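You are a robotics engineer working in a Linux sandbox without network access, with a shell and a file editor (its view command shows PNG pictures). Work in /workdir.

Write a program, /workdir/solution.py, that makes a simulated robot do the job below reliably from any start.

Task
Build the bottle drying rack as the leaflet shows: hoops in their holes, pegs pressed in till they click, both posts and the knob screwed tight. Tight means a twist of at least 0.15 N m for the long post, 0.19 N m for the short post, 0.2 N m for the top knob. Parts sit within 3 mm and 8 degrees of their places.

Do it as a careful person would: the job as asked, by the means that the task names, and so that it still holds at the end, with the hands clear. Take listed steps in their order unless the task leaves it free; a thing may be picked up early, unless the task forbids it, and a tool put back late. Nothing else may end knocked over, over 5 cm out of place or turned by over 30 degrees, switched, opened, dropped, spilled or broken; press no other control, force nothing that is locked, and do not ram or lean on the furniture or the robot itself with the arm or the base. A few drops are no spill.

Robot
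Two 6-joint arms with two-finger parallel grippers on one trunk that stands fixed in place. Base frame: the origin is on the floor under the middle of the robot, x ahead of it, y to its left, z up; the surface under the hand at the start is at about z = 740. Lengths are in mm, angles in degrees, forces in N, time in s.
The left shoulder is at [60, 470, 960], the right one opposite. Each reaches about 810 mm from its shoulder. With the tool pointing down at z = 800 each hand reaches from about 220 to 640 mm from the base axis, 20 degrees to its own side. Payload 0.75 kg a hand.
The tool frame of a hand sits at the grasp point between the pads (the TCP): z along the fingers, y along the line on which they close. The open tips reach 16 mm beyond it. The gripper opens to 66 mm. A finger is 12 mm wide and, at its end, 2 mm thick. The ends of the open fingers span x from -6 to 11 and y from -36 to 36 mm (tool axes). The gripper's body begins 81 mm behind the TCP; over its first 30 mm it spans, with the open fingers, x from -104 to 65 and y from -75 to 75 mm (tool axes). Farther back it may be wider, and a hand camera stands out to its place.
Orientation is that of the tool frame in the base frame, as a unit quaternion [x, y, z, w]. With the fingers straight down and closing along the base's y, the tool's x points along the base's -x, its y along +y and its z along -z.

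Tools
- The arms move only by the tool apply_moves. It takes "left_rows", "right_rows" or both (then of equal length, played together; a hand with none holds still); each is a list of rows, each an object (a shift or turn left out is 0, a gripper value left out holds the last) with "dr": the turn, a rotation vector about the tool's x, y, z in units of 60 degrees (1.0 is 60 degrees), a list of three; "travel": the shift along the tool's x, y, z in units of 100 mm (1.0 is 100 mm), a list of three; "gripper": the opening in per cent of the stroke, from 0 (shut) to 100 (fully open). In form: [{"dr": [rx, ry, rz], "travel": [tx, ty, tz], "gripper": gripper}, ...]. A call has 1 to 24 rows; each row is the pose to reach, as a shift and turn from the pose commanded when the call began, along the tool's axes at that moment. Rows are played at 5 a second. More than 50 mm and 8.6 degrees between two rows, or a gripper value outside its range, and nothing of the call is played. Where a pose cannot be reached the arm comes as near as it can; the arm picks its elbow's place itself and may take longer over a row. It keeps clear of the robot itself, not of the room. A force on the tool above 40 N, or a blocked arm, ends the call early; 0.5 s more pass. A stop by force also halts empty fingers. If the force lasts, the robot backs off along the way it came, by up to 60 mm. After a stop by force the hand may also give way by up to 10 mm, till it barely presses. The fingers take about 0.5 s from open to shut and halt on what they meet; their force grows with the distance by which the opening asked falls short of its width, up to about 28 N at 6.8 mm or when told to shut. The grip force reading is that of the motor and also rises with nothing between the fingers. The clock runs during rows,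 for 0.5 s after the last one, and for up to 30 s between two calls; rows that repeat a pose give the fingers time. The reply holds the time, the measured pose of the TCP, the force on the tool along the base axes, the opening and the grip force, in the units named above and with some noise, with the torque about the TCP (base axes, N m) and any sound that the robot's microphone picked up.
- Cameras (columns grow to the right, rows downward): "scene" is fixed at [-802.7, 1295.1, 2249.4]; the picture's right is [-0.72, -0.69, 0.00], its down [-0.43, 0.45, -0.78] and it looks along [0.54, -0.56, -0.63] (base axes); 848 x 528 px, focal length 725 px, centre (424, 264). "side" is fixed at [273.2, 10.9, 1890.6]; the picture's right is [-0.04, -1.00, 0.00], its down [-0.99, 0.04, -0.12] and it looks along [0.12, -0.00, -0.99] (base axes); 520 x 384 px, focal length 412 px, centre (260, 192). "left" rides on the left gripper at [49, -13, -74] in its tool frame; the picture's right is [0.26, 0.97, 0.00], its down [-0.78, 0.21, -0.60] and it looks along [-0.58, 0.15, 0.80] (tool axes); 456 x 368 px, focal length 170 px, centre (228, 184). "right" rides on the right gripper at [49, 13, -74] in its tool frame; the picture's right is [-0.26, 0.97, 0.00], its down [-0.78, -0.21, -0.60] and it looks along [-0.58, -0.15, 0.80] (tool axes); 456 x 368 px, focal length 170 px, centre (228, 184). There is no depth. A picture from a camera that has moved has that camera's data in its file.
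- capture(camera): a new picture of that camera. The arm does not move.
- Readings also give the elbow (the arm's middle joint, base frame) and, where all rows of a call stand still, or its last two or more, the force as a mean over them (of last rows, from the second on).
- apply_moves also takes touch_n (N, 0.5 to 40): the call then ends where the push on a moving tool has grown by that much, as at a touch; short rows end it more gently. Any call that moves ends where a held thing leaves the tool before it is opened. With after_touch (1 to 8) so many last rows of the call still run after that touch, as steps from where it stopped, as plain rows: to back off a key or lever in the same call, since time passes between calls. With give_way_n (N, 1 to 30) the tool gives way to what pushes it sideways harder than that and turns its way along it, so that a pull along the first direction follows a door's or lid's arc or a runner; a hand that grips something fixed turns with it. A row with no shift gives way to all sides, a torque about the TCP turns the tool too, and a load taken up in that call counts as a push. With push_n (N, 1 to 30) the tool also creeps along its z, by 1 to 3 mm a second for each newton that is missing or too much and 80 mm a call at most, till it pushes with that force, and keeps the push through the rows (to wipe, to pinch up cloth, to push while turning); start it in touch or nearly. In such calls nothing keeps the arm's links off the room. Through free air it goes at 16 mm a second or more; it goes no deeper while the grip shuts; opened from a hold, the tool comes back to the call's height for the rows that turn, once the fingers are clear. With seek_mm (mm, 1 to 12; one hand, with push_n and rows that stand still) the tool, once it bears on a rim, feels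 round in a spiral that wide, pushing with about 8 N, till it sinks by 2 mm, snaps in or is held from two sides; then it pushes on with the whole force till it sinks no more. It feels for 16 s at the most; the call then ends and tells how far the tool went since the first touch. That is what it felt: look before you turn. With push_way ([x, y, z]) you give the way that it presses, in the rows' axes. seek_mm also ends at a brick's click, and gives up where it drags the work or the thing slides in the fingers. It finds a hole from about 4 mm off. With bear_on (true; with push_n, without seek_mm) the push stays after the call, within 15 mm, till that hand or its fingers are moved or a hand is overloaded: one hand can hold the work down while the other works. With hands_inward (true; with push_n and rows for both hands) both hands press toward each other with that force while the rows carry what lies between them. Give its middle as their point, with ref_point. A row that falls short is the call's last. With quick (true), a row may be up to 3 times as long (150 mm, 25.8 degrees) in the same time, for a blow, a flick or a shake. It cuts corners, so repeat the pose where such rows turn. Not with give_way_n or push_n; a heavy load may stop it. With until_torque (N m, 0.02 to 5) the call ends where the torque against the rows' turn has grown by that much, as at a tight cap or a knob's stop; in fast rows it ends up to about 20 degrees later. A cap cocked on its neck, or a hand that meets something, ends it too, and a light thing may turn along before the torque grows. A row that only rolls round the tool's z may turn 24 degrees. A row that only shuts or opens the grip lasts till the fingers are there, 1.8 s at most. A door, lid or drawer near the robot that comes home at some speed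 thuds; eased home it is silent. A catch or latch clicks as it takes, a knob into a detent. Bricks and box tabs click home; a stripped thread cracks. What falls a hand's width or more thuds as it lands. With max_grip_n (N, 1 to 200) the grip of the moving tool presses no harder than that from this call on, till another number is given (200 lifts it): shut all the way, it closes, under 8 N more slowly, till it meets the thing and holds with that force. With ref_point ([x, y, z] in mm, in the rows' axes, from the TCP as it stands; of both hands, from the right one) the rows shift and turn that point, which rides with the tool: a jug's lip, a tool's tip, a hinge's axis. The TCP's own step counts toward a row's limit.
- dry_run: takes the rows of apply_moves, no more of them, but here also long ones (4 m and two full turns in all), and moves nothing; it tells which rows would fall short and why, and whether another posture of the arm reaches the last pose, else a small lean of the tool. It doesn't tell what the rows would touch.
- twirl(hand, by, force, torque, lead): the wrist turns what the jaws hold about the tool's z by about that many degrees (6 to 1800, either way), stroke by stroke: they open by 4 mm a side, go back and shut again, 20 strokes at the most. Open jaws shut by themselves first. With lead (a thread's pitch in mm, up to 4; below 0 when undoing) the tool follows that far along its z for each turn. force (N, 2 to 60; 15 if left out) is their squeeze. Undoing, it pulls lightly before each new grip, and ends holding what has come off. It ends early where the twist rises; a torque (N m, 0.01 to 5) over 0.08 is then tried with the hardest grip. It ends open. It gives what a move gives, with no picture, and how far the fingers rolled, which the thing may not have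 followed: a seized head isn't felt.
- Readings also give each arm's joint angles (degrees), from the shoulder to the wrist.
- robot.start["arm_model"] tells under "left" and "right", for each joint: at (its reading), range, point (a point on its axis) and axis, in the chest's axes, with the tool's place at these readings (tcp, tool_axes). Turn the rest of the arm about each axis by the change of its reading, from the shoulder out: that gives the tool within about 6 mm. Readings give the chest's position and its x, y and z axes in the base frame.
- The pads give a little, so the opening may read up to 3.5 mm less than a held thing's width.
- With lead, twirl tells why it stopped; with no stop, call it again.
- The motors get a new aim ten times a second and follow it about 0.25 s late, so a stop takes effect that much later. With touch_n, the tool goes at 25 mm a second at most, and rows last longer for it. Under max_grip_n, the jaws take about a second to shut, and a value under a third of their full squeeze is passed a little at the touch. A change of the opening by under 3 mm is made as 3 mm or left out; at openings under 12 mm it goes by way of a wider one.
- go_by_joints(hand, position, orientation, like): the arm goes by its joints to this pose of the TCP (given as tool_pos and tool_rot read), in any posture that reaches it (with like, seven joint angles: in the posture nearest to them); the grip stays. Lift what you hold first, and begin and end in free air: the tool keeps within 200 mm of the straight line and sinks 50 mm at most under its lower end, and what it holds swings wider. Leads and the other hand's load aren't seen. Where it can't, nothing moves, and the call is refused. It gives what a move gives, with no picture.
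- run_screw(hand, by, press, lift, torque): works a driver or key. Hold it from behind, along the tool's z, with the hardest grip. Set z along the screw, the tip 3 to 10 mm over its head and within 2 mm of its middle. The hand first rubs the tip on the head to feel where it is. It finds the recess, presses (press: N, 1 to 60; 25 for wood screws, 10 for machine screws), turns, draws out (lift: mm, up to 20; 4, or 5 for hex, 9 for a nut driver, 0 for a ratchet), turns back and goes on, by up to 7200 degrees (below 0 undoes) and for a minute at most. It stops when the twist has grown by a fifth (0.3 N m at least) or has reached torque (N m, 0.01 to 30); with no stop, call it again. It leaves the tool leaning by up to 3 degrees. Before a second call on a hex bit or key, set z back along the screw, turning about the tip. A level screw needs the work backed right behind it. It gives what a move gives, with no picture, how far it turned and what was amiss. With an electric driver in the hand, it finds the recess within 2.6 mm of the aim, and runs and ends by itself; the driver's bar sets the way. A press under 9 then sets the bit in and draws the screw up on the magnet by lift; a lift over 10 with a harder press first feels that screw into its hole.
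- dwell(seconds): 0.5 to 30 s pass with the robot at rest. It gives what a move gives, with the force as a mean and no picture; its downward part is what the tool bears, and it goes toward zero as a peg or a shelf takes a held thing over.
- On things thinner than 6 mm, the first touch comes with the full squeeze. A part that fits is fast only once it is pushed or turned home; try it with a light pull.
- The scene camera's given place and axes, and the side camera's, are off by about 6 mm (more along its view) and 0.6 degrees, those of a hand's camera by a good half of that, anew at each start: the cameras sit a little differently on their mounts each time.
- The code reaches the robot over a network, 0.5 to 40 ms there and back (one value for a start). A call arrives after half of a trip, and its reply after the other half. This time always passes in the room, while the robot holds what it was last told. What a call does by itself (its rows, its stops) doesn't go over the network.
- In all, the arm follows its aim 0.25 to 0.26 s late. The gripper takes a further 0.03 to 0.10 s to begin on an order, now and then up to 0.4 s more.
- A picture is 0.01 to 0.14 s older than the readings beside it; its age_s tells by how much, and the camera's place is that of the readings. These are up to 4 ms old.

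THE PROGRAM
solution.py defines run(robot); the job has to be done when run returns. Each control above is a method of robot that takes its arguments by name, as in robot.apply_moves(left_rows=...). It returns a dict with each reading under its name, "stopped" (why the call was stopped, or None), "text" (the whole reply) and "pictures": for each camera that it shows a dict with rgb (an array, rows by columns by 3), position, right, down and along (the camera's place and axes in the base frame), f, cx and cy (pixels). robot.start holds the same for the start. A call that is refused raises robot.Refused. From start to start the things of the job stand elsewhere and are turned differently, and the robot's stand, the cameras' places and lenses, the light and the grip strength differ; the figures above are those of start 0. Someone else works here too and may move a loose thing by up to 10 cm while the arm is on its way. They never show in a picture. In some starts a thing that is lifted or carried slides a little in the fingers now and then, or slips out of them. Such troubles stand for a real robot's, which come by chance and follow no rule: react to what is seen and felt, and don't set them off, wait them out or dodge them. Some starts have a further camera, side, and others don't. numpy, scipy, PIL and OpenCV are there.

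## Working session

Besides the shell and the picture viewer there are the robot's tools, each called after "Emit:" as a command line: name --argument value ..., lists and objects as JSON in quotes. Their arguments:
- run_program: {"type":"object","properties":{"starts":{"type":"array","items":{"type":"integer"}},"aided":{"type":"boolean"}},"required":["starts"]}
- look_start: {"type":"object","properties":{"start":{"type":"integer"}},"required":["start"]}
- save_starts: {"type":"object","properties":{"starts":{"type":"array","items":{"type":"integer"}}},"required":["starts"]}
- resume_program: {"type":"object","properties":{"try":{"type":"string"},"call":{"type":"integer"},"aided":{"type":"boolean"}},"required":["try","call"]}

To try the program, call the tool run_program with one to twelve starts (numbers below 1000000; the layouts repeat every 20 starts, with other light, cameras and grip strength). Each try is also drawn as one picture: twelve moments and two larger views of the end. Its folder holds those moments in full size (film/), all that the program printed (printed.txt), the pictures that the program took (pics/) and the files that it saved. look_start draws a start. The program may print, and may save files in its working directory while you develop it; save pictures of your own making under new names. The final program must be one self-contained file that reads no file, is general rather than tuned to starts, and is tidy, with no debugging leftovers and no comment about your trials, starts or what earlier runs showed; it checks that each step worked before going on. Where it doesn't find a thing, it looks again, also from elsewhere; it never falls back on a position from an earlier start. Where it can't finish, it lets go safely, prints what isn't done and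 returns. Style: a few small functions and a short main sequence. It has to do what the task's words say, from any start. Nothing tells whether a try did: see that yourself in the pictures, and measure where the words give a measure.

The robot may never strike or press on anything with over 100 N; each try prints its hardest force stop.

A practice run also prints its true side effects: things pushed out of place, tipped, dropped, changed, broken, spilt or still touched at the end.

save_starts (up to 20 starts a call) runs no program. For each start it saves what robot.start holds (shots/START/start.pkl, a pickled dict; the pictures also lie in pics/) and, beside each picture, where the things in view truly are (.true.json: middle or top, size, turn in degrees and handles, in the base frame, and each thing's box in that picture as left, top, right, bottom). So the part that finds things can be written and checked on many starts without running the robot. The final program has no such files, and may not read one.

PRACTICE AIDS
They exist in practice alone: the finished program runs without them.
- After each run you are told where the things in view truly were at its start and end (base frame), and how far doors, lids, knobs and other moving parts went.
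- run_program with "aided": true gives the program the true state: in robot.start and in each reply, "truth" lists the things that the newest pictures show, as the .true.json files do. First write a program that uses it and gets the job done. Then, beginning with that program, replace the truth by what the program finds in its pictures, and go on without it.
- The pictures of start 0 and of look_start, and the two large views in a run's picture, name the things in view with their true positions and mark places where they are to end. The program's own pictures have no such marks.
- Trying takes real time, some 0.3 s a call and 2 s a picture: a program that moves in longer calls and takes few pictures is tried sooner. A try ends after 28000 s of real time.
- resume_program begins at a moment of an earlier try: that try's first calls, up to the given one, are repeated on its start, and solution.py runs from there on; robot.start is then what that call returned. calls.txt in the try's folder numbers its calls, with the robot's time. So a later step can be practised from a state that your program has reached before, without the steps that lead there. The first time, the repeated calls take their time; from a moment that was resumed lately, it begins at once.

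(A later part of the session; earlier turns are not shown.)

```bash
cd /workdir && cat src/60_handling.py src/62_survey.py src/65_base.py
```

```text
# ------------------------------------------------------------------ moving among things

IN_HAND = (2.5, .5, 2, .7, 4, .7)
SLIPS = [shift(x, 0, z) @ turn(y=angle) for z in (0, 6, 12) for x in (0, 4, -4) for angle in (0, 8, -8, 18, -18)]


def load_skin(arm, opening):
    """The surface of the hand and of what it holds, in the tool frame."""
    held = [carry(inv(arm.grasp), arm.held.skin)] if arm.held else []
    return np.concatenate([hand_skin(opening), *held])


def swing(arm, start, goal):
    """Poses on the way from start to goal by the joints."""
    first, last = arm.posture(start), arm.posture(goal)
    for count in itertools.count(int(abs(last - first).max() / 14) + 1):
        poses = [arm.true_pose(joints) for joints in np.linspace(first, last, count + 1)]
        steps = np.array([to_six(inv(a) @ b) for a, b in zip(poses, poses[1:])])
        if norm(steps[:, :3], axis=1).max() < 32 and norm(steps[:, 3:], axis=1).max() < 6.5:
            return poses[1:]


def raised(arm, pose, height):
    """The pose lifted to a height, and drawn in or out as far as the arm needs."""
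    for reach in sorted(range(-200, 120, 10), key=abs):
        moved = carry(turn(z=arm.heading(pose[:3, 3])), (reach, 0, max(height - pose[2, 3], 0)))
        if arm.reaches(shift(*moved) @ pose, margin=2):
            return shift(*moved) @ pose
    return pose


def travel(bench, arm, goal, gripper=None):
    """Goes to a pose over the lowest way that keeps clear of everything, the other arm parked."""
    if goal is not arm.home:
        park(bench, bench.left if arm is bench.right else bench.right)
    obstacles, points = bench.obstacles(arm.held), load_skin(arm, max(arm.opening, gripper or 0))[::2]
    start, ways = arm.pose, []

    def room(poses):
        lowest = min(carry(pose, points)[:, 2].min() for pose in poses)
        return min(gap(obstacles, poses, points), lowest - TABLE)

    ends = 0.8 * room([start, goal])
    for height in range(int(min(start[2, 3], goal[2, 3])), 1160, 25):
        first, last = raised(arm, start, height), raised(arm, goal, height)
        up, across, down = line(start, first, 20), swing(arm, first, last), line(last, goal, 20)
        spare = min(room(up + down) - min(ends, 10), room(across) - 16)
        ways.append((spare, up + across + down))
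        if spare >= 0:
            break
    spare, poses = max(ways, key=lambda way: way[0])
    if spare < 0 and room(poses) < min(4, ends):
        raise Trouble(f"the {arm.name} arm finds no clear way")
    arm.run(poses, gripper)


def park(bench, arm):
    if norm(arm.pose[:3, 3] - arm.home[:3, 3]) > 30:
        travel(bench, arm, arm.home)


def glance(bench, arm, thing, earlier=()):
    """Measures a thing in a new picture, which it returns."""
    picture, before = arm.look(), thing.pose
    loose = about(thing, ON_TABLE if thing is bench.base else RESTING)
    if fit([*earlier, picture], bench.scene(), loose, (), (7, 5, 3, 2, 2), STEADY)[thing][0] < 0.45:
        thing.pose = before
        raise Moved(thing)
    return picture


def check_grip(bench, arm, picture):
    """Measures how the held part sits in the fingers, where it may have slid or swung."""
    part, scene, best = arm.held, bench.scene(), (0.0, arm.grasp)
    if not arm.holds(part):
        raise Trouble(f"the {part} has slipped out")
    for slip in SLIPS:
        part.pose = arm.pose @ slip @ inv(arm.grasp)
        share, _ = fit([copy.copy(picture)], scene, {part: (arm.pose, IN_HAND)}, (), (7, 5, 3, 2, 2), STEADY)[part]
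        if share > best[0] + 0.1:
            best = share, inv(part.pose) @ arm.pose
        if share > 0.7:
            break
    arm.grasp = best[1]


# ------------------------------------------------------------------ choosing grips

def grasps(part, tilts):
    """The hand's poses in a part's axes, each with a cost, the cheapest first."""
    found = []
    for tilt, flip, back, (rank, hold) in itertools.product(tilts, (0, 180), (0, 5, 10), enumerate(part.holds)):
        if back == 0 or tilt > 25 and part.rest:
            heading, offset = (90 if part.period == 180 else 0), (2.5 if part.period == 90 else 0)
            grasp = shift(z=hold) @ downward(heading, tilt, flip) @ shift(-offset, 0, -back)
            found.append(((min(tilt, 45) / 15) ** 1.5 + flip / 180 + back / 5 + 2 * rank, grasp))
    return sorted(found, key=lambda option: option[0])


def turned(part, pose):
    """All the poses in which the part looks as it does in this one."""
    return [pose @ turn(z=angle) for angle in range(0, 360, max(part.period, 15))]


def awkwardness(arm, hand):
    _, _, elbow, twist, pitch, roll = arm.posture(hand)
    return abs(twist) / 40 + abs(roll) / 120 + 3 * ramp(pitch, 35, 12) + 3 * ramp(elbow, 45, 24)


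def best_turn(arm, part, pose, grasp, room, lift):
    """The cost and the turn of a resting part for which the hand gets to it best."""
    obstacles, ground = room
    points, options, best = hand_skin(part.width + JAW_ROOM), [], (np.inf, None)
    for variant in turned(part, pose):
        hand = variant @ grasp
        if (arm.reaches(hand, 4) and (points @ hand[2, :3]).min() + hand[2, 3] > ground + 1.5
                and arm.reaches(hand @ shift(z=-40), 2) and arm.reaches(shift(z=lift) @ hand, 2)):
            options.append((awkwardness(arm, hand), variant))
    for cost, variant in sorted(options, key=lambda option: option[0]):
        if cost < best[0]:
            clear = gap(obstacles, [variant @ grasp @ shift(z=-back) for back in (0, 25, 50)], points, 14)
            if clear > 4 and cost + (14 - clear) / 2 < best[0]:
                best = cost + (14 - clear) / 2, variant
    return best


def plan(bench, arm, part, start, goals, tilts):
    """How to take a part from start to the first goal that works: (start, grasp, goal) or None."""
    def room(pose):
        ground = bench.ground(carry(pose, part.middle))
        return bench.obstacles(part, over=ground), ground

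    here = room(start)
    grips = [(cost, grasp, functools.cache(functools.partial(best_turn, arm, part, start, grasp, here, 25)))
             for cost, grasp in grasps(part, tilts)]
    for goal in goals:
        best, there = (np.inf, None), room(goal)
        for cost, grasp, take in grips:
            if cost < best[0] and cost + take()[0] < best[0]:
                effort, end = best_turn(arm, part, goal, grasp, there, 35)
                if cost + take()[0] + effort < best[0]:
                    best = cost + take()[0] + effort, (take()[1], grasp, end)
        if best[1]:
            return best[1]
    return None


# ------------------------------------------------------------------ taking and putting

def approach(bench, arm, thing, grasp, opening):
    """Brings the open fingers round a thing, measuring it on the way."""
    travel(bench, arm, thing.pose @ grasp @ shift(z=-40), opening)
    first = glance(bench, arm, thing)
    arm.glide(thing.pose @ grasp @ shift(z=-20), pace=10)
    glance(bench, arm, thing, [first])
    arm.settle(thing.pose @ grasp, within=2)


def pick(bench, arm, part, grasp):
    approach(bench, arm, part, grasp, part.width + JAW_ROOM)
    arm.grip(0)
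    if not arm.holds(part):
        raise Moved(part)
    arm.held, arm.grasp = part, grasp
    arm.glide(shift(z=25) @ arm.pose, pace=7)


def let_go(arm, opening):
    """Stops pressing, opens the fingers and draws them back."""
    arm.relax()
    arm.grip(opening)
    if arm.held:
        arm.held.pose, arm.held = arm.pose @ inv(arm.grasp), None
    arm.glide(arm.pose @ shift(z=-40), pace=10)


def free_spots(bench, arm, part):
    """Poses in which a part can stand clear of everything near an arm, the best first."""
    tray = bench.mat if arm is bench.right else bench.insert
    others, spots = cKDTree(bench.obstacles(part, bench.mat, bench.insert).data[:, :2]), []
    for spot in block(np.arange(bench.area[0] + 70, 600, 20), tray.place[1] + arm.side * np.arange(-60, 240, 20), [0]):
        grounds = {bench.ground(spot + corner) for corner in block((-35, 35), (-35, 35), [0])}
        room = others.query(spot[:2])[0]
        if len(grounds) == 1 and room > 45 + part.girth:
            spots.append((abs(norm(spot[:2] - arm.shoulder[:2]) - 440) / 3 - min(room, 110), spot + grounds.pop() * UP))
    chosen = []
    for _, spot in sorted(spots, key=lambda option: option[0]):
        if all(norm(spot - other) > 50 for other in chosen):
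            chosen.append(spot)
    return [shift(*spot) for spot in chosen[:5]]


def put_down(bench, arm, pose):
    travel(bench, arm, shift(z=25) @ pose @ arm.grasp)
    check_grip(bench, arm, arm.look())
    arm.settle(shift(z=6) @ pose @ arm.grasp, within=3)
    arm.push(shift(z=-4) @ pose @ arm.grasp)
    let_go(arm, arm.held.width + JAW_ROOM)


def bring_near(bench, part):
    """Stands a part near its arm or, if that cannot be done at once, lays it there."""
    arm = bench.arm_for(part)
    spots = free_spots(bench, arm, part)
    lying = [spot @ turn(z=arm.heading(spot[:, 3]) + 180 + angle) @ shift(-part.middle[2], 0, part.rest or 0) @ turn(y=90)
             for spot in spots[:2] for angle in (0, 45, -45)]
    for goals, tilts in ((spots, range(0, 75, 8)), (lying, range(50, 135, 10))):
        way = plan(bench, arm, part, part.pose, goals, tilts)
        if way:
            part.pose, grasp, goal = way
            pick(bench, arm, part, grasp)
            return put_down(bench, arm, goal)
    raise Trouble(f"the {part} is out of reach")


# ------------------------------------------------------------------ looking round

SWEEPS = {"right": [(580, -60, 260, 0), (400, -150, 260, 60), (560, -230, 260, -20),
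                    (380, -330, 240, 0), (560, -430, 260, -40), (430, -520, 280, -90)],
          "left": [(430, 200, 290, -50), (450, 280, 290, 0), (420, 400, 290, 60)]}


def locate_parts(bench, pictures):
    place_fixtures(bench, pictures)
    for part in bench.loose():
        part.pose = None
    for part in bench.loose():
        for arm in sorted(bench.arms, key=lambda arm: arm is not bench.arm_for(part)):
            if locate(bench, part, [picture for picture in pictures if picture.arm is arm], bench.half(arm)):
                break


def survey(bench):
    """Calibrates both arms on the base and finds everything on the table."""
    views, pictures, fingers = [], [], {}
    for arm in bench.arms:
        arm.glide(arm.home, gripper=STROKE)
    for arm in bench.arms:
        own = gather_views(arm, bench.base)
        views += own
        for x, y, height, roll in SWEEPS[arm.name]:
            arm.glide(view_pose(arm, (x, y, TABLE), height, roll))
            own.append(arm.look())
        arm.glide(arm.home)
        fingers[arm] = sight_fingers(arm, own)
        pictures += own
    if solve_offsets(views, fingers, [bench.base]) > 0.5:
        raise Trouble("the views of the base do not agree")
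    for picture in pictures:
        picture.place()
    bench.area = table_area(pictures)
    locate_parts(bench, pictures)




# ------------------------------------------------------------------ drawing the base within reach
# Places on the table are complex numbers here; the base's pose is (centre, facing).

PIVOT = 140.0  # the radius of gyration of the base's friction
CELL = 4.0
HANDLE_ROOM = 32.0


def flat(points):
    points = np.asarray(points, float)
    return points[..., 0] + 1j * points[..., 1]


def overreach(bench, centre, facing):
    """How far the hoops' slots, the pegs' slots and the stud lie beyond easy reach."""
    def distance(arm, place):
        return abs(centre + facing * place - flat(arm.shoulder))

    hoops = [np.minimum(*(distance(bench.left, flat(slot) + tilt) for tilt in (60j, -60j))) - 570
             for slot in HOOP_SLOTS]
    pegs = [distance(bench.left, flat(slot)) - 635 for slots in PEG_SLOTS.values() for slot in slots]
    return np.maximum([np.max(hoops, 0), np.max(pegs, 0), 2 * (distance(bench.right, flat(STUD)) - 525)], 0)


def free_space(bench):
    """A function that tells how far the base's outline is from other things and the table's edge."""
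    taken = np.ones((400, 250), np.uint8)
    taken[:, :int(bench.area[0] / CELL)] = 0
    for thing in bench.scene(bench.base):
        points = carry(thing.pose, thing.skin)
        cells = np.int32(np.round((points[points[:, 2] < TABLE + 60, :2] + (0, 800)) / CELL))
        if len(cells):
            cv2.fillConvexPoly(taken, cv2.convexHull(cells), 0)
    space = (cv2.distanceTransform(taken, cv2.DIST_L2, 5) - cv2.distanceTransform(1 - taken, cv2.DIST_L2, 5)) * CELL
    corners = flat([(1, 1), (-1, 1), (-1, -1), (1, -1)] * np.array(BASE_HALF))
    rim = np.concatenate([np.linspace(a, b, int(abs(b - a) / 20), endpoint=False)
                          for a, b in zip(corners, np.roll(corners, 1))])

    def clearance(centre, facing):
        cells = (centre[..., None] + facing[..., None] * rim + 800j) / CELL + (.5 + .5j)
        return space[np.int32(cells.imag).clip(0, 399), np.int32(cells.real).clip(0, 249)].min(-1)

    return clearance


def pulled(centre, facing, handle, move):
    """The base's pose after a point of it has been drawn along a straight line."""
    angle = np.angle(facing * handle / move)
    swung = 2 * np.arctan(np.tan(angle / 2) * np.exp(-abs(move * handle) / (PIVOT ** 2 + abs(handle) ** 2)))
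    after = facing * np.exp(1j * (swung - angle))
    return centre + move + (facing - after) * handle, after


def free_handles(bench):
    """The empty sockets and the stud."""
    places = [(x, y + side) for x, y in HOOP_SLOTS[::2] for side in (-25, 25)]
    places += [*PEG_SLOTS["orange"], *PEG_SLOTS["green"], STUD]
    seats = [part.seat[:2, 3] for part in bench.parts if part.seat is not None]
    return flat([place for place in places if all(norm(seat - place) > 30 for seat in seats)])


def best_pulls(bench, needs):
    """Looks a few pulls ahead. Returns the first pulls (handle, move) that help, best first."""
    def cost(centre, facing):
        return needs @ overreach(bench, centre, facing)

    clearance, handles = free_space(bench), free_handles(bench)[:, None, None]
    moves = np.exp(1j * np.radians(np.arange(0, 360, 15)))[:, None] * np.arange(12, 170, 12)
    centre, facing = flat([bench.base.place]), flat([bench.base.pose[:, 0]])
    now, firsts, found = cost(centre, facing)[0], None, {}
    for depth in range(1, 5):
        centre, facing = centre[:, None, None, None], facing[:, None, None, None]
        margin = np.minimum(clearance(centre, facing) - 2, 14)
        grips = centre + facing * handles + np.stack([0 * moves, moves])[:, None, None]
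        reach = np.min([abs(grips - flat(arm.shoulder)).max(0) for arm in bench.arms], 0)
        centre, facing = pulled(centre, facing, handles, moves)
        clear = np.logical_and.accumulate((clearance(centre, facing) >= margin) & (reach < 660), axis=-1)
        node, handle, way, length = np.nonzero(clear & (abs(moves) > 20))
        centre, facing = centre[node, handle, way, length], facing[node, handle, way, length]
        firsts = np.c_[handles[handle, 0, 0], moves[way, length]] if firsts is None else firsts[node]
        costs = cost(centre, facing) + 5 * depth + abs(firsts[:, 1]) / 100
        order = np.argsort(costs)
        for index in order[:300]:
            if costs[index] < min(now, found.get(tuple(firsts[index]), now)):
                found[tuple(firsts[index])] = costs[index]
        if len(order) == 0 or costs[order[0]] < 5 * depth + 6:
            break
        kinds = np.c_[centre.real // 40, centre.imag // 40, np.angle(facing, True) // 12][order]
        keep = order[np.sort(np.unique(kinds, axis=0, return_index=True)[1])[:30]]
        centre, facing, firsts = centre[keep], facing[keep], firsts[keep]
    return sorted(found, key=found.get)


def pull_grip(bench, handle, move):
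    """The arm and the pose in the base's axes in which it can best make a pull, or None."""
    base, options = bench.base, []
    spot = shift(handle.real, handle.imag, FLOOR + 7)
    for arm, heading, tilt, flip in itertools.product(bench.arms, range(0, 360, 15),
                                                      (0, 12, 24, 36), (0, 180)):
        grasp = spot @ downward(heading, tilt, flip) @ shift(-3, 0, -12)
        hand = base.pose @ grasp
        ends = [hand, shift(move.real, move.imag) @ hand]
        if (tilt or not flip) and all(arm.reaches(end, 5) and arm.reaches(end @ shift(z=-40), 2) for end in ends):
            across = abs(np.sin(np.angle(flat(hand[:, 1]) / move)))
            options.append((max(awkwardness(arm, end) for end in ends) + tilt / 15 + 2 * across, arm, grasp))
    after = pulled(flat(base.place), flat(base.pose[:, 0]), handle, move)[1] / flat(base.pose[:, 0])
    swung = base.pose @ spot @ turn(z=-np.angle(after, True)) @ inv(spot)
    points = carry(base.pose, base.skin[abs(flat(base.skin) - handle) > 12])
    own, others = cKDTree(points[points[:, 2] > TABLE + RIM + 1]), bench.obstacles(base)
    for _, arm, grasp in sorted(options, key=lambda option: option[0])[:40]:
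        hands = [base.pose @ grasp @ shift(z=-back) for back in (0, 25, 50)]
        if (gap(own, hands + [swung @ grasp], hand_skin(HANDLE_ROOM)) > 7 and
                gap(others, [shift(step.real, step.imag) @ hands[0] for step in np.linspace(0, move, 5)],
                    hand_skin(HANDLE_ROOM)) > 12):
            return arm, grasp
    return None


def drag(bench, arm, grasp, move):
    """Takes the base by a socket or the stud and draws it along."""
    base = bench.base
    approach(bench, arm, base, grasp, HANDLE_ROOM)
    arm.grip(0)
    if not 4 < arm.opening < 21:
        raise Moved(base)
    start, handle = arm.pose, flat(carry(grasp, (3, 0, 12)))
    goal = shift(move.real, move.imag) @ start
    arm.play(line(start, goal, 7))
    lag = flat(goal[:, 3] - arm.pose[:, 3])
    arm.play(line(goal, shift(lag.real, lag.imag) @ goal, 7))
    centre, facing = pulled(flat(base.place), flat(base.pose[:, 0]), handle, flat(arm.pose[:, 3] - start[:, 3]))
    base.pose = shift(centre.real, centre.imag, TABLE) @ turn(z=np.angle(facing, True))
    let_go(arm, HANDLE_ROOM)
    travel(bench, arm, view_pose(arm, carry(base.pose, (handle.real / 2, handle.imag / 2, 0)), 230))
    locate_base(bench, [arm.look()])


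def arrange(bench, needs):
    """Draws the base to where the arms reach its hoop slots, peg slots and stud, as far as needed."""
    for _ in range(8):
        strain = overreach(bench, flat(bench.base.place), flat(bench.base.pose[:, 0]))
        if not strain[np.array(needs) > 0.5].any():
            return
        for handle, move in best_pulls(bench, needs)[:30]:
            grip = pull_grip(bench, handle, move)
            if grip:
                drag(bench, *grip, move)
                break
        else:
            return
```

```bash
cd /workdir && cat src/70_steps.py dev/t_a1.py dev/hooks.py dev/build.py dev/st.py dev/rp.py dev/mk.py dev/off.py dev/p2.py dev/p0.py dev/ds.py dev/top.py
```

```text
# ------------------------------------------------------------------ the steps of the leaflet

NUDGES = [(0, 0), (0, 0), (1.4, 0), (-1.4, 0), (0, 1.4), (0, -1.4), (2, 2), (-2, -2), (2, -2), (-2, 2)]
SLANTS = (0, 8, 16, 24, 32, 40, 48, 55)
WRIST = 150.0


def over(bench, arm, seat, height):
    """The hand's pose in which the held part is that high over its seat."""
    return shift(z=height) @ bench.base.pose @ seat @ arm.grasp


def fetch(bench, parts, seat, tilts):
    """Picks up one of these like parts. Returns the arm, and the seat turned to suit its grip."""
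    arm = bench.arm_for(parts[0])
    seen = [part for part in parts if part.pose is not None]
    if not seen:
        raise Trouble(f"no {parts[0]} is to be seen")
    for _ in range(3):
        for part in sorted(seen, key=lambda part: -norm(part.place - arm.shoulder)):
            way = plan(bench, arm, part, part.pose, [bench.base.pose @ seat], tilts)
            if way:
                part.pose, grasp, goal = way
                seat = inv(bench.base.pose) @ goal
                pick(bench, arm, part, grasp)
                return arm, seat
        if arm is bench.left:
            break
        bring_near(bench, seen[0])
    raise Trouble(f"no way to bring a {parts[0]} to its place")


def lower(bench, arm, seat, mouth, forces=(4,)):
    """Brings the held part's foot in at the mouth of its seat, which lies that high over it."""
    travel(bench, arm, over(bench, arm, seat, mouth + 20))
    check_grip(bench, arm, glance(bench, arm, bench.base))
    for nudge in NUDGES:
        arm.glide(over(bench, arm, seat, mouth + 6), pace=6)
        check_grip(bench, arm, glance(bench, arm, bench.base))
        aim = shift(*nudge) @ over(bench, arm, seat, mouth)
        arm.settle(shift(z=3) @ aim, within=1.2)
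        arm.push(shift(z=-3) @ aim)
        for force in forces:
            arm.press(aim, force)
            if arm.pose[2, 3] < aim[2, 3] - 4:
                return
    raise Trouble(f"the {arm.held} does not go in")


def leave(bench, arm, seat):
    """Lets go of a part and checks that it sits in its place."""
    part = arm.held
    let_go(arm, part.width + JAW_ROOM)
    picture = glance(bench, arm, bench.base)
    part.pose = bench.base.pose @ seat
    share, _ = fit([picture], bench.scene(), about(part, (1, 1, 4, 3, 3, 5)), (), (6, 4, 3, 2, 2), STEADY)[part]
    if share < 0.4 or norm(part.place - (bench.base.pose @ seat)[:3, 3]) > 4:
        raise Trouble(f"the {part} does not sit in its place")
    bench.attach(part)


def set_on(bench, parts, seat, mouth):
    """Sets a hoop in its holes or a crown on its stud."""
    arm, seat = fetch(bench, parts, seat, SLANTS)
    lower(bench, arm, seat, mouth)
    arm.push(over(bench, arm, seat, -2))
    leave(bench, arm, seat)


def press_in(bench, parts, seat, mouth):
    """Presses a peg into its socket till it clicks."""
    arm, seat = fetch(bench, parts, seat, SLANTS)
    snaps = arm.snaps
    lower(bench, arm, seat, mouth, (4, 7, 10))
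    for force in range(10, 30, 3):
        arm.press(over(bench, arm, seat, 0), force)
        if arm.snaps > snaps:
            return leave(bench, arm, seat)
    raise Trouble(f"the {arm.held} does not click")


def screw_on(bench, parts, seat, mouth):
    """Screws a post or the knob down its stud, stroke by stroke, till it is tight."""
    arm, seat = fetch(bench, parts, seat, [0])
    lower(bench, arm, seat, mouth)
    for _ in range(8):
        if arm.roll(WRIST - arm.joints[5], until_torque=0.3) or abs(arm.twist) > 0.25:
            return leave(bench, arm, seat)
        arm.relax()
        arm.grip(arm.held.width + 9)
        arm.roll(-WRIST - arm.joints[5])
        hand = over(bench, arm, seat, 1)
        arm.settle(hand @ turn(z=arm.joints[5] - arm.posture(hand)[5]))
        arm.grip(0)
    raise Trouble(f"the {arm.held} does not get tight")


def clear_way(bench):
    """Takes loose parts away from between the trays, where the base has to move."""
    for part in bench.loose():
        if part.pose is not None and bench.arm_for(part) is bench.right and part.place[1] > bench.mat.place[1] + 110:
            bring_near(bench, part)


def run(robot):
    robot=Rec(robot); B=Bench(robot)
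    try:
        survey(B)
        clear_way(B)
        arrange(B,(1,.25,.25))
        for slot in sorted(HOOP_SLOTS,key=lambda s:-norm(carry(B.base.pose,(*s,0))-B.left.shoulder)):
            set_on(B,[p for p in B.hoops if p.seat is None],shift(*slot,FLOOR),12)
        arrange(B,(0,1,.7))
        for c in PEG_SLOTS:
          for slot in sorted(PEG_SLOTS[c],key=lambda s:-norm(carry(B.base.pose,(*s,0))-B.left.shoulder)):
            press_in(B,[p for p in B.pegs[c] if p.seat is None],shift(*slot,FLOOR),12)
        arrange(B,(0,0,1))
        screw_on(B,[B.posts[0]],shift(*STUD,FLOOR),13)
        set_on(B,[B.crowns[0]],shift(*STUD,FLOOR+95),24)
        screw_on(B,[B.posts[1]],shift(*STUD,FLOOR+95+HUB),10)
        set_on(B,[B.crowns[1]],shift(*STUD,FLOOR+150+HUB),24)
        screw_on(B,[B.knob],shift(*STUD,FLOOR+150+2*HUB),10)
        park(B,B.right)
    except Exception: log(traceback.format_exc())
    finally: robot.save()
import pickle, time, traceback, sys
np.set_printoptions(precision=1,suppress=True,linewidth=200)
_LOGF=[None]; _R=[None]; _DEPTH=[0]
def log(*a):
    if _LOGF[0] is None: _LOGF[0]=open('log.txt','w')
    r=_R[0]
    print('%4d %5.0f'%(len(r.calls)-1,r.t) if r else '',' '*_DEPTH[0],*a,file=_LOGF[0],flush=True)
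class Rec:
    """records calls"""
    def __init__(s,robot):
        s._r=robot; s.start=robot.start; s.Refused=robot.Refused; s.calls=[('start',{},robot.start)]; s.truth=robot.start.get('truth'); s.t=0; s.known={}; _R[0]=s
    def __getattr__(s,n):
        def f(**k):
            r=getattr(s._r,n)(**k); s.calls.append((n,k,r)); s.t=r.get('t',s.t)
            if r.get('truth'): s.truth=r['truth']
            h=[l for l in r.get('text','').split('\n') if 'heard' in l]
            if h or r.get('stopped'): log('!!',h,r.get('stopped'))
            return r
        return f
    def save(s): pickle.dump(s.calls,open('log.pkl','wb'))
def xyw(pose): return np.r_[pose[:3,3],bearing(pose[:,0]),lean(pose)]
def _spy(name,before=None,after=None,cls=None):
    f=getattr(cls,name) if cls else globals()[name]
    def g(*a,**k):
        t0=time.process_time()
        if before: m=before(*a,**k); m is None or log(name,m)
        _DEPTH[0]+=1
        try: r=f(*a,**k)
        except Trouble as e:
            _DEPTH[0]-=1
            if not hasattr(e,'told'): e.told=1; log('TROUBLE in',name,e)
            raise
        _DEPTH[0]-=1
        if after:
            m=after(r,*a,**k); dt=time.process_time()-t0
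            m is None or log(name,'->',m,'cpu%.0f'%dt if dt>4 else '')
        return r
    if cls: setattr(cls,name,g)
    else: globals()[name]=g
def _tr(name): return [(t['centre'],t['yaw'],t['tilt']) for t in (_R[0].truth or []) if name.split()[-1] in t['name'] and name.split()[0] in t['name']]
def _near(bench,part):
    c=[t for t in _tr(part.name)]
    return min(c,key=lambda t:norm(np.subtract(t[0][:2],part.place[:2]))) if c and part.pose is not None else c
def _st(a): return 'F %s T %.2f open %.1f'%(a.force,a.twist,a.opening)
_fit=fit; _last={}
def fit(pictures,scene,loose,*a,**k):
    b={t:t.pose for t in loose}; r=_fit(pictures,scene,loose,*a,**k)
    _last['fit']=' '.join('%s %.2f/%d d%s'%(t.name,*r[t],np.r_[t.pose[:3,3]-b[t][:3,3],norm(to_six(inv(b[t])@t.pose)[3:])]) for t in loose)
    return r
_glance=glance
def glance(*a,**k):
    try: return _glance(*a,**k)
    finally: log('glance',_last.get('fit'))
_seat={}
def _err(a):
    if not a.held or 'seat' not in _seat: return ''
    return 'foot %s'%((a.pose@inv(a.grasp))[:3,3]-(_seat['bench'].base.pose@_seat['seat'])[:3,3])
def _lower(bench,arm,seat,*a): _seat.update(bench=bench,seat=seat); return arm.held.name
_spy('survey',None,lambda r,b:'%s base %s'%([(p.name,round(getattr(p,'quality',0),2)) for p in b.parts if getattr(p,'quality',0)<.7],xyw(b.base.pose)))
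_spy('arrange',lambda b,n:(n,xyw(b.base.pose)),lambda r,b,n:(xyw(b.base.pose),overreach(b,flat(b.base.place),flat(b.base.pose[:,0]))))
_spy('drag',lambda b,a,g,m:(a.name,carry(g,(3,0,12)),np.round(m),'tilt %.0f'%(180-lean(g))),lambda r,b,a,g,m:(xyw(b.base.pose),_last['fit'],_tr('rack base')))
_spy('pick',lambda b,a,p,g:(p.name,xyw(p.pose),'tilt %.0f'%(180-lean(g))),lambda r,b,a,p,g:_st(a))
_spy('lower',_lower)
_spy('leave',lambda b,a,s:_err(a)+_st(a),lambda r,b,a,s:_last['fit'])
_spy('push',lambda a,g:_err(a),lambda r,a,g:_err(a)+_st(a),Arm)
_spy('press',None,lambda r,a,g,f:'%g '%f+_err(a)+_st(a),Arm)
_spy('check_grip',None,lambda r,b,a,p:(_last['fit'],'truth',_near(b,a.held)))
_spy('put_down',lambda b,a,p:xyw(p),lambda r,b,a,p:'done')
_spy('roll',None,lambda r,a,ang,*x,**k:'%.0f %s q6 %.0f '%(ang,r,a.joints[5])+_err(a)+_st(a),Arm)
_spy('travel'); _spy('plan',None,lambda r,*a:'none' if r is None else None)
"""build.py [test.py]: joins src/ into solution.py; with a test file, adds the dev hooks and that file."""
import sys,glob
code=''.join(open(f).read() for f in sorted(glob.glob('/workdir/src/*.py')))
open('/workdir/dev/lib.py','w').write(code)
if len(sys.argv)>1:
    code+='\n'+open('/workdir/dev/hooks.py').read()+'\n'+open(sys.argv[1]).read()
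open('/workdir/solution.py','w').write(code)
import sys,re,glob
for f in sorted(glob.glob(f'/workdir/runs/{sys.argv[1]}_*/log.txt'),key=lambda f:int(re.findall(r'start(\d+)',f)[0])):
    out=[]; n=0; name=''; fo=''; last=''
    for l in open(f):
        w=l.split()
        if len(w)<3: continue
        if w[2] in('lower','pecks'): name=w[3][0]+(w[4][0] if len(w)>4 and w[3] in('long','short','top') else ''); n=0; fo=''
        if w[2]=='push' and len(w)>3 and w[3]!='->' and name and float(re.findall(r'[-\d.]+',l.split('foot')[1])[2] if 'foot' in l else 0)>(11 if name not in 'yb' else 23.5): n+=1
        if w[2]=='!!' and 'snap' in l: fo='?'
        elif w[2]=='press' and fo=='?': fo='@'+w[4]
        if w[2]=='leave' and w[3]!='->': out.append(f'{name}{n}{fo}'); name=''
        if w[2]=='drag' and w[3]!='->': out.append('D')
        if w[2]=='put_down' and w[3]!='->': out.append('P')
        if w[2]=='TROUBLE': out.append('[%s %s]'%(w[0],' '.join(w[4:])[:60]))
        if w[0].isdigit(): last=' '.join(w[:2])
    print(re.findall(r'start(\d+)',f)[0].rjust(3),' '.join(out),'|',last)
"""replays a run with its own code and keeps the state at each capture; state(run, call) gives it in today's lib"""
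from off import *
import os,types
def path(run): return glob.glob(f'/workdir/runs/{run}')[0]
_C={}
def calls(run):
    if run not in _C: _C.clear(); _C[run]=pickle.load(open(path(run)+'/log.pkl','rb'))
    return _C[run]
def snap(B):
    T=[B.base,B.leaflet,B.mat,B.insert,*B.parts]
    return dict(poses=[t.pose for t in T],seats=[p.seat for p in B.parts],area=B.area,arms={a.name:(a.offsets,a.mount,a.cast,B.parts.index(a.held) if a.held else None,a.grasp) for a in (B.left,B.right)})
def snaps(run):
    f=path(run)+'/snaps.pkl'
    if not os.path.exists(f):
        C=calls(run); M=types.ModuleType('m'); os.chdir('/tmp'); exec(open(path(run)+'/solution.py').read(),M.__dict__); S={}; box=[]
        init=M.Bench.__init__
        def keep(s,r): init(s,r); box.append(s)
        M.Bench.__init__=keep; M.Rec.save=lambda s:None
        class R:
            start=C[0][2]; Refused=KeyError; i=0
            def __getattr__(s,n):
                def g(**k):
                    s.i+=1; assert C[s.i][0]==n
                    if n=='capture': S[s.i]=snap(box[0])
                    return C[s.i][2]
                return g
        M.run(R()); pickle.dump(S,open(f,'wb'))
    return pickle.load(open(f,'rb'))
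def state(run,i):
    C=calls(run); s=snaps(run)[i]
    class R: start=C[0][2]
    B=Bench(R); B.area=s['area']
    for t,p in zip([B.base,B.leaflet,B.mat,B.insert,*B.parts],s['poses']): t.pose=p
    for p,seat in zip(B.parts,s['seats']):
        if seat is not None: p.pose=B.base.pose@seat; B.attach(p)
    for a in B.arms:
        a.offsets,a.mount,a.cast,h,a.grasp=s['arms'][a.name]; a.held=None if h is None else B.parts[h]; a.read(next(c[2] for c in C[i::-1] if a.name+'_tool_pos' in c[2]))
    a=B.left if C[i][1]['camera']=='left' else B.right
    p=Picture(C[i][2]['pictures'][a.name],a); p.n=i; p.truth=C[i][2].get('truth')
    return B,a,p
from rp import *
for r in sys.argv[1:]: snaps(r)
"""offline helpers"""
import sys,pickle,time,glob; sys.path.insert(0,'/workdir/dev')
from lib import *
import lib
np.set_printoptions(precision=1,suppress=True,linewidth=200)
def load(run):
    C=pickle.load(open(glob.glob(f'/workdir/runs/{run}*/log.pkl')[0] if not run.endswith('.pkl') else run,'rb'))
    class R: start=C[0][2]
    global B; B=lib.B=Bench(R); A={'left':B.left,'right':B.right}; P=[]; truth={}
    for i,(n,k,r) in enumerate(C):
        if 'left_tool_pos' in r:
            for a in A.values(): a.read(r)
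        if n=='capture' and k['camera'] in A:
            a=A[k['camera']]; p=Picture(r['pictures'][a.name],a); p.n=i; p.truth=r.get('truth'); P.append(p)
    return C,A,P
def draw(p,scene,k=2,edges=False):
    im=cv2.resize(p.rgb.astype(np.uint8),None,fx=k,fy=k,interpolation=cv2.INTER_CUBIC)
    for (t,c),(pts,pl,nr) in outline(p,scene,set(scene)).items():
        miss,clear=find_edges(p,c,pl,nr,2)
        for q,m,cl in zip(pl,miss,clear):
            cv2.circle(im,tuple(np.round(((q+.5)*k-.5)*16).astype(int)),10,(255,0,255) if cl and abs(m)<1 else (255,0,0),-1,cv2.LINE_AA,4)
    cs,_=cv2.findContours(cv2.resize(p.blind.astype(np.uint8),None,fx=k,fy=k,interpolation=cv2.INTER_NEAREST),cv2.RETR_LIST,cv2.CHAIN_APPROX_NONE)
    cv2.drawContours(im,cs,-1,(0,255,255),1)
    cv2.putText(im,str(getattr(p,'n','')),(3,14),0,.5,(255,255,0),1)
    return im
def show(ims,cols=3,name='a'):
    h=max(i.shape[0] for i in ims); w=max(i.shape[1] for i in ims)
    M=np.zeros((h*((len(ims)+cols-1)//cols),w*min(cols,len(ims)),3),np.uint8)
    for i,im in enumerate(ims):
        if im.ndim==2: im=np.repeat((np.clip(im,0,1)*255).astype(np.uint8)[...,None],3,2)
        M[(i//cols)*h:(i//cols)*h+im.shape[0],(i%cols)*w:(i%cols)*w+im.shape[1]]=im
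    cv2.imwrite(f'/workdir/view/{name}.png',M[...,::-1])
def xyw(pose): return np.r_[pose[:3,3],bearing(pose[:,0]),lean(pose)]
def calibrated(run):
    C,A,P=load(run); base=B.base; views=[]
    for p in P:
        if sum(v.arm is p.arm for v in views)<6 and sight_base(p,base) is not None: views.append(p)
    B.fingers={a:sight_fingers(a,[p for p in views if p.arm is a]) for a in A.values()}
    solve_offsets(views,B.fingers,[base])
    for p in P: p.place()
    return C,A,P,base
def truths(C,name): return [t for t in C[0][2]['truth'] if t['name']==name]
def crop(p,pt,r=40,k=3,im=None):
    u=p.project(np.array(pt,float)); im=p.rgb if im is None else im
    return cv2.resize(cv2.getRectSubPix(im.astype(np.float32),(2*r,2*r),(float(u[0]),float(u[1]))),None,fx=k,fy=k,interpolation=cv2.INTER_CUBIC).clip(0,255).astype(np.uint8)
def visible(p,pt):
    s=carry(inv(p.pose),pt); u=p.pixels(s)
    return s[2]>30 and (abs(u-p.centre)<p.centre-8).all() and not p.blind[int(u[1]),int(u[0])]
"""dry run of the planner: no robot"""
from top import *
import lib
def fake_pick(b,a,p,g):
    a.held,a.grasp=p,g; OUT.append('%s:%.0f%s'%(p.name.split()[0][:3],180-lean(g),'f' if g[1,1]<-.5 or g[0,1]>.5 else '')+('/%d'%g[2,3] if 'green' in p.name else ''))
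def fake_put(b,a,pose):
    a.held.pose=pose; a.held=None; OUT.append('>%s'%('up' if lean(pose)<5 else 'LY'))
def fake_drag(b,a,g,m):
    c,u=pulled(flat(b.base.place),flat(b.base.pose[:,0]),flat(carry(g,(3,0,12))),m); b.base.pose=shift(c.real,c.imag,740)@turn(z=np.angle(u,1)); OUT.append('d%s%.0f'%(a.name[0],180-lean(g)))
lib.pick,lib.put_down,lib.drag=fake_pick,fake_put,fake_drag
def step(B,parts,seat,tilts):
    a,seat=fetch(B,[p for p in parts if p.seat is None],seat,tilts); p=a.held; a.held=None; p.pose=B.base.pose@seat; B.attach(p)
def ar(B,n):
    arrange(B,n); OUT.append(str(overreach(B,flat(B.base.place),flat(B.base.pose[:,0])).round().astype(int)))
ims=[]
for s in map(int,sys.argv[1:]):
    B=bench(s); OUT=[]; t0=time.time()
    try:
        clear_way(B); ar(B,(1,.25,.25))
        for slot in sorted(HOOP_SLOTS,key=lambda s:-norm(carry(B.base.pose,(*s,0))-B.left.shoulder)): step(B,B.hoops,shift(*slot,FLOOR),SLANTS)
        ar(B,(0,1,.7))
        for c in PEG_SLOTS:
            for slot in sorted(PEG_SLOTS[c],key=lambda s:-norm(carry(B.base.pose,(*s,0))-B.left.shoulder)): step(B,B.pegs[c],shift(*slot,FLOOR),SLANTS)
        ar(B,(0,0,1))
        for p,z,t in ((B.posts[0],0,[0]),(B.crowns[0],95,SLANTS),(B.posts[1],109,[0]),(B.crowns[1],164,SLANTS),(B.knob,178,[0])): step(B,[p],shift(*STUD,FLOOR+z),t)
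    except Trouble as e: OUT.append('TROUBLE '+str(e))
    print('%2d'%s,' '.join(OUT),'%ds'%(time.time()-t0),flush=True); ims.append(top(B,str(s)))
show(ims,4,'p%s'%sys.argv[1])
from ds import *
def bench(s):
    f=f'/workdir/dev/cache/start{s}.pkl'
    if not os.path.exists(f):
        C=pickle.load(open(f'/workdir/runs/{runname(s)}log.pkl','rb')); st={k:v for k,v in C[-1][2].items() if k!='pictures'}; pickle.dump({**{k:v for k,v in C[0][2].items() if k!='pictures'},**st},open(f,'wb'))
    class R: start=pickle.load(open(f,'rb'))
    B=Bench(R); cal,poses,B.area=pickle.load(open(f'/workdir/dev/cache/cal{s}.pkl','rb'))
    for a,c in zip((B.left,B.right),cal): a.offsets,a.mount,a.cast=c
    for t,p in zip((B.base,B.leaflet,B.mat,B.insert),poses): t.pose=p
    for p,q in zip(B.parts,pickle.load(open(f'/workdir/dev/cache/parts{s}.pkl','rb'))): p.pose=q
    return B
if __name__=='__main__':
  for s in range(20):
    B=bench(s); pts=np.concatenate([carry(t.pose,t.skin) for t in (B.mat,B.insert,B.leaflet)]); pts=pts[pts[:,2]<770][::3]; ob=pts[:,0]+1j*pts[:,1]; ob=ob[abs(ob.imag)<420]
    X,Y,W=np.meshgrid(np.arange(280,600,10),np.arange(-140,200,10),np.arange(-270,-30,6)); c=(X+1j*Y).ravel(); u=np.exp(1j*np.radians(W.ravel()))
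    SL,SR=60+470j,60-470j
    pg=np.max([abs(c+u*complex(*p)-SL)-(660 if k=='orange' else 650) for k in PEG_SLOTS for p in PEG_SLOTS[k]],0)
    hp=np.max([np.minimum(abs(c+u*(complex(*p)+85j)-SL),abs(c+u*(complex(*p)-85j)-SL))-575 for p in HOOP_SLOTS],0)
    sd=abs(c+u*complex(*STUD)-SR)-530
    edge=np.min([(c+u*complex(a*180,b*90)).real for a in(-1,1) for b in(-1,1)],0)-B.area[0]
    out=''
    for name,cost in (('all',np.max([pg,hp,sd*2],0)),('h+p',np.maximum(pg,hp)),('p+t',np.maximum(pg,sd*2))):
        for i in np.argsort(cost+1e3*(edge<5)):
            l=(ob-c[i])/u[i]
            if np.maximum(abs(l.real)-180,abs(l.imag)-90).min()>10: break
        out+=' | %s %4.0f (%d,%d,%d) sd%4.0f'%(name,cost[i],c[i].real,c[i].imag,np.angle(u[i],1),sd[i])
    print('%2d'%s,xyw(B.base.pose)[[0,1,3]].round(),out)
from off import *
import os
def runname(s): return f'007_start{s}/' if s in (0,2,3,4,5,6,7,8) else f'013_start{s}/'
def get(s):
    """calibrated bench + pictures (calibration cached)"""
    f=f'/workdir/dev/cache/cal{s}.pkl'; os.makedirs('/workdir/dev/cache',exist_ok=True)
    run=f'/workdir/runs/{runname(s)}log.pkl'
    if not os.path.exists(f):
        C,A,P,base=calibrated(run); B=lib.B
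        B.area=table_area(P); place_fixtures(B,P)
        pickle.dump(([(a.offsets,a.mount,a.cast) for a in A.values()],[t.pose for t in (B.base,B.leaflet,B.mat,B.insert)],B.area),open(f,'wb'))
    C,A,P=load(run); B=lib.B; cal,poses,B.area=pickle.load(open(f,'rb'))
    for a,c in zip(A.values(),cal): a.offsets,a.mount,a.cast=c
    for t,p in zip((B.base,B.leaflet,B.mat,B.insert),poses): t.pose=p
    for p in P: p.place()
    return B,C,P
TN={'hoop':'lid hoop','orange peg':'short orange peg','green peg':'long green peg'}
def gauge(B,C):
    tb=truths(C,'rack base')[0]; return shift(*tb['centre'][:2],740)@turn(z=tb['yaw'])@inv(B.base.pose)
def perr(B,C,part):
    if part.pose is None: return 999
    c=carry(gauge(B,C)@part.pose,(0,0,39.5 if part.name=='short post' else 0)); return min(norm(c[:2]-t['centre'][:2]) for t in truths(C,TN.get(part.name,part.name)))
if __name__=='__main__':
  for s in map(int,sys.argv[1:]):
    B,C,P=get(s); out=''
    for part in B.parts:
        arm=B.arm_for(part); locate(B,part,[p for p in P if p.arm is arm],B.half(arm)); d=perr(B,C,part)
        out+=' %.2f%s'%(part.quality,'(d%.0f)'%d if d>6 else '')
    pickle.dump([p.pose for p in B.parts],open(f'/workdir/dev/cache/parts{s}.pkl','wb'))
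    print(s,out,flush=True)
from p0 import *
COL={'white':(230,230,230),'slate':(70,80,100),'paper':(200,200,160),'teal':(0,170,170),'green':(0,200,0),'orange':(255,120,0),'yellow':(255,220,0),'blue':(40,80,255),'grey':(255,0,255),'steel':(255,150,255),'glossy teal':(0,255,255)}
def top(B,label='',k=0.26):
    im=np.full((int(640*k),int(1300*k),3),(120,85,50),np.uint8)
    px=lambda p: np.c_[(650-p[:,1])*k,(780-p[:,0])*k]
    im[int((780-B.area[0])*k):]=30
    for t in B.scene():
        for pts,c in t.shape:
            q=carry(t.pose,pts); cv2.fillConvexPoly(im,cv2.convexHull((px(q)*16).astype(np.int32)),COL[c],cv2.LINE_AA,4)
    for sh,r in (((60,470),570),((60,-470),530)):
        cv2.circle(im,tuple(px(np.array([sh]))[0].astype(int)),int(r*k),(255,255,255),1)
    cv2.putText(im,label,(3,14),0,.5,(255,255,0),1)
    return im
if __name__=='__main__':
    show([top(bench(s),str(s)) for s in range(20)],4)
```

View /workdir/start0/pics/000_side.png

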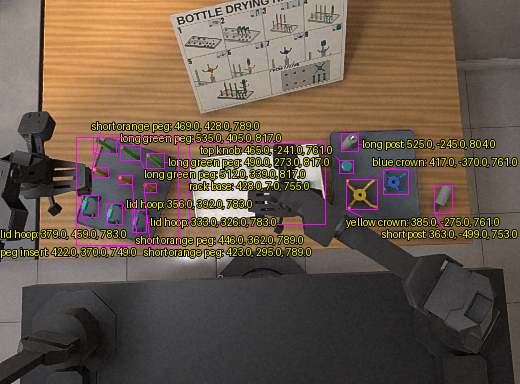

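```bash
cd /workdir && python3 dev/st.py 015; ls runs/015_start0 runs/015_start0/film | head -40; cat runs/015_start0/printed.txt | head -20; cat runs/015_start0/log.txt | cut -c1-200 | tail -75
```

```text
  0 D D D h1 h1 h1 o1@13 o1@13 o1@13 g1@16 g1@16 g1@19 lp1 y1 P [452 lower the short post does not go in] | 452 654
  2 P D D D D D h1 h1 h1 o1@13 o1@13 o1@19 g1@16 g1@16 g1@10 lp1 y1 [453 lower the short post does not go in] | 453 678
  3 P D D D h1 h1 h1 D D D D D D D o2@19 o1@13 o2@13 g2@16 g1@10 [416 leave the green peg does not sit in its place] | 416 633
  4 D [146 lower the hoop does not go in] | 146 234
  8 P D D D D h10 h5 h1 D D D [302 pick the orange peg is not where it was seen] | 302 450
  9 D D D D h1 h10 h1 D D o1@10 o1@13 o1@13 g2@13 g1@13 g1@10 [391 leave the green peg does not sit in its place] | 391 572
 11 P D h3 h1 h2 o1@13 o1@16 o1@13 g1@13 g1@13 [271 leave the green peg does not sit in its place] | 271 395
 15 D D D D D h1 h3 h1 o2@13 o1@13 o1@16 g1@19 g1@10 g1@16 [343 leave the green peg does not sit in its place] | 343 499
 16 P D D D [108 drag the rack base is not where it was seen] | 108 202
 17 D D [74 drag the rack base is not where it was seen] | 74 140
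runs/015_start0:
calls.txt
film
film.png
log.pkl
log.txt
pics
printed.txt
snaps.pkl
solution.py

runs/015_start0/film:
00_0s.png
01_24s.png
02_51s.png
03_99s.png
04_132s.png
05_167s.png
06_207s.png
07_264s.png
08_330s.png
09_434s.png
10_535s.png
11_654s.png
 379   569   push foot [  95.6 -397.2 -104.8]
 380   570   push -> foot [  96.6 -397.6 -110.4]F [-6.   1.6  8.5] T -0.02 open 24.6 
 383   575  put_down -> done 
 383   575  pick ('short post', array([ 509.2, -499.4,  740.6,    0.2,    0.8]), 'tilt 0')
 386   582   glance short post 0.91/87 d[-0.5  0.3  0.3  0.8]
 388   583   glance short post 0.89/191 d[-0.  -0.2  0.   0.4]
 391   588  pick -> F [-0.7 -1.  -2.5] T 0.00 open 24.6 
 391   588  lower short post
 394   594   glance rack base 0.84/509 d[-0.3 -0.1  0.1  0.2]
 394   594   check_grip -> ('short post 0.70/91 d[0.9 0.5 2.4 0.5]', 'truth', ([401.0, -99.0, 938.0], -11.0, 0)) 
 396   596   glance rack base 0.86/515 d[ 0.4  0.1 -0.   0.1]
 396   596   check_grip -> ('short post 0.72/92 d[-0.  -0.2  0.2  0.1]', 'truth', ([402.0, -103.0, 919.0], -11.0, 1)) 
 398   598   push foot [-0.  -0.3 10.8]
 399   599   push -> foot [-1.   0.3  7. ]F [0.7 0.1 7.9] T -0.07 open 24.6 
 400   600   press -> 4 foot [-0.9  0.3  7. ]F [ 1.3  1.9 11.9] T -0.04 open 24.6 
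 402   601   glance rack base 0.82/517 d[-1.5 -3.3  0.1  0.1]
 402   601   check_grip -> ('short post 0.33/61 d[ 0.7  0.7 -0.9  1.6]', 'truth', ([401.0, -103.0, 918.0], -11.0, 0)) 
 405   606   push foot [ 0.3  0.5 13.5]
 406   607   push -> foot [-0.6  0.1  6.7]F [2.2 1.8 6. ] T -0.04 open 24.8 
 407   608   press -> 4 foot [-0.5  0.1  6.8]F [-1.6 -0.6  5.1] T -0.02 open 24.8 
 409   610   glance rack base 0.82/511 d[-2.1 -3.3  0.1  0.1]
 409   610   check_grip -> ('short post 0.76/91 d[0.4 0.2 0.  0.9]', 'truth', ([398.0, -108.0, 920.0], -11.0, 0)) 
 410   611   push foot [ 1.1 -0.3 14.7]
 411   612   push -> foot [1.7 0.1 9.8]F [-0.5 -0.3  4.7] T -0.01 open 24.8 
 412   613   press -> 4 foot [0.2 0.3 7.7]F [2.1 2.2 0.4] T 0.01 open 24.8 
 414   615   glance rack base 0.84/497 d[0.3 0.1 0.1 0. ]
 414   615   check_grip -> ('short post 0.77/91 d[-0.1 -0.   0.1  0.1]', 'truth', ([397.0, -109.0, 919.0], -11.0, 1)) 
 415   616   push foot [-0.5  0.6 14.1]
 416   617   push -> foot [-1.2 -0.   6.8]F [-0.4 -0.1  2. ] T -0.09 open 24.8 
 417   618   press -> 4 foot [-1.2  0.1  6.8]F [-1.5 -1.7  3.3] T -0.05 open 24.8 
 419   620   glance rack base 0.83/514 d[-1.2 -1.  -0.   0.1]
 419   620   check_grip -> ('short post 0.76/89 d[ 0.5  0.3 -0.3  0.6]', 'truth', ([396.0, -110.0, 914.0], -11.0, 0)) 
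 420   621   push foot [ 0.7  1.  14.1]
 421   622   push -> foot [ 2.1  2.3 10.5]F [2.6 1.3 8.7] T 0.03 open 24.8 
 422   623   press -> 4 foot [-0.5  0.6  6.7]F [-5.4 -5.5 -1.7] T -0.04 open 24.8 
 424   624   glance rack base 0.79/502 d[0.2 0.1 0.1 0.1]
 424   624   check_grip -> ('short post 0.76/89 d[2.8 2.9 1.  1.4]', 'truth', ([396.0, -109.0, 923.0], -12.0, 1)) 
 426   627   push foot [ 0.1 -1.3 13.3]
 427   628   push -> foot [-0.4 -0.2  7.6]F [1.2 1.3 0.9] T -0.06 open 24.8 
 428   630   press -> 4 foot [-0.4  0.1  6.1]F [-0.3  3.2  7.5] T -0.01 open 24.8 
 430   631   glance rack base 0.76/513 d[-2.  -4.1 -0.1  0.2]
 430   631   check_grip -> ('short post 0.77/88 d[-0.1 -0.3 -0.1  0.6]', 'truth', ([397.0, -110.0, 922.0], -12.0, 0)) 
 431   632   push foot [ 2.5  2.6 13.7]
 432   633   push -> foot [1.3 0.8 6.7]F [-1.   0.9  3.3] T -0.07 open 24.8 
 433   634   press -> 4 foot [1.4 1.  6.7]F [-7.5 -5.7  5.6] T -0.06 open 24.8 
 435   636   glance rack base 0.79/495 d[-1.1 -2.2  0.1  0.3]
 435   636   check_grip -> ('short post 0.76/87 d[ 0.3  0.  -0.   0.6]', 'truth', ([394.0, -116.0, 921.0], -12.0, 1)) 
 436   637   push foot [-2.7 -2.4 12.9]
 437   638   push -> foot [-2.5 -2.6 10.6]F [-2.3 -1.   2.9] T 0.03 open 24.8 
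 438   639   press -> 4 foot [-2.5 -2.6 10.7]F [-3.2 -2.8  3.1] T 0.02 open 24.8 
 440   641   glance rack base 0.81/485 d[ 0.2 -0.1  0.1  0.1]
 440   641   check_grip -> ('short post 0.75/86 d[-0.   0.1 -0.   0.1]', 'truth', ([392.0, -118.0, 921.0], -12.0, 1)) 
 445   646   push foot [ 2.8 -1.  13.9]
 446   648   push -> foot [ 2.6 -2.7 10.3]F [ 1.7  1.9 11. ] T -0.02 open 24.8 
 447   649   press -> 4 foot [ 2.5 -3.1 10.3]F [ 1.7 -0.4  9.8] T 0.03 open 24.8 
 449   650   glance rack base 0.80/479 d[0.4 0.1 0.  0.1]
 449   650   check_grip -> ('short post 0.80/88 d[-0.3 -0.   0.6  0.4]', 'truth', ([392.0, -119.0, 919.0], -11.0, 1)) 
 450   651   push foot [-1.6  2.2 13.5]
 451   653   push -> foot [-0.8  1.   8.2]F [1.5 0.9 0.7] T -0.01 open 24.8 
 452   654   press -> 4 foot [-0.7  0.9  7.3]F [2.1 1.5 9.4] T -0.10 open 24.8 
 452   654  TROUBLE in lower the short post does not go in
 452   654  Traceback (most recent call last):
  File "solution.py", line 1510, in run
    screw_on(B,[B.posts[1]],shift(*STUD,FLOOR+95+HUB),10)
    ~~~~~~~~^^^^^^^^^^^^^^^^^^^^^^^^^^^^^^^^^^^^^^^^^^^^^
  File "solution.py", line 1403, in screw_on
    lower(bench, arm, seat, mouth)
    ~~~~~^^^^^^^^^^^^^^^^^^^^^^^^^
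  File "solution.py", line 1451, in g
    try: r=f(*a,**k)
           ~^^^^^^^^
  File "solution.py", line 1365, in lower
    raise Trouble(f"the {arm.held} does not go in")
<run_path>.Trouble: the short post does not go in
```

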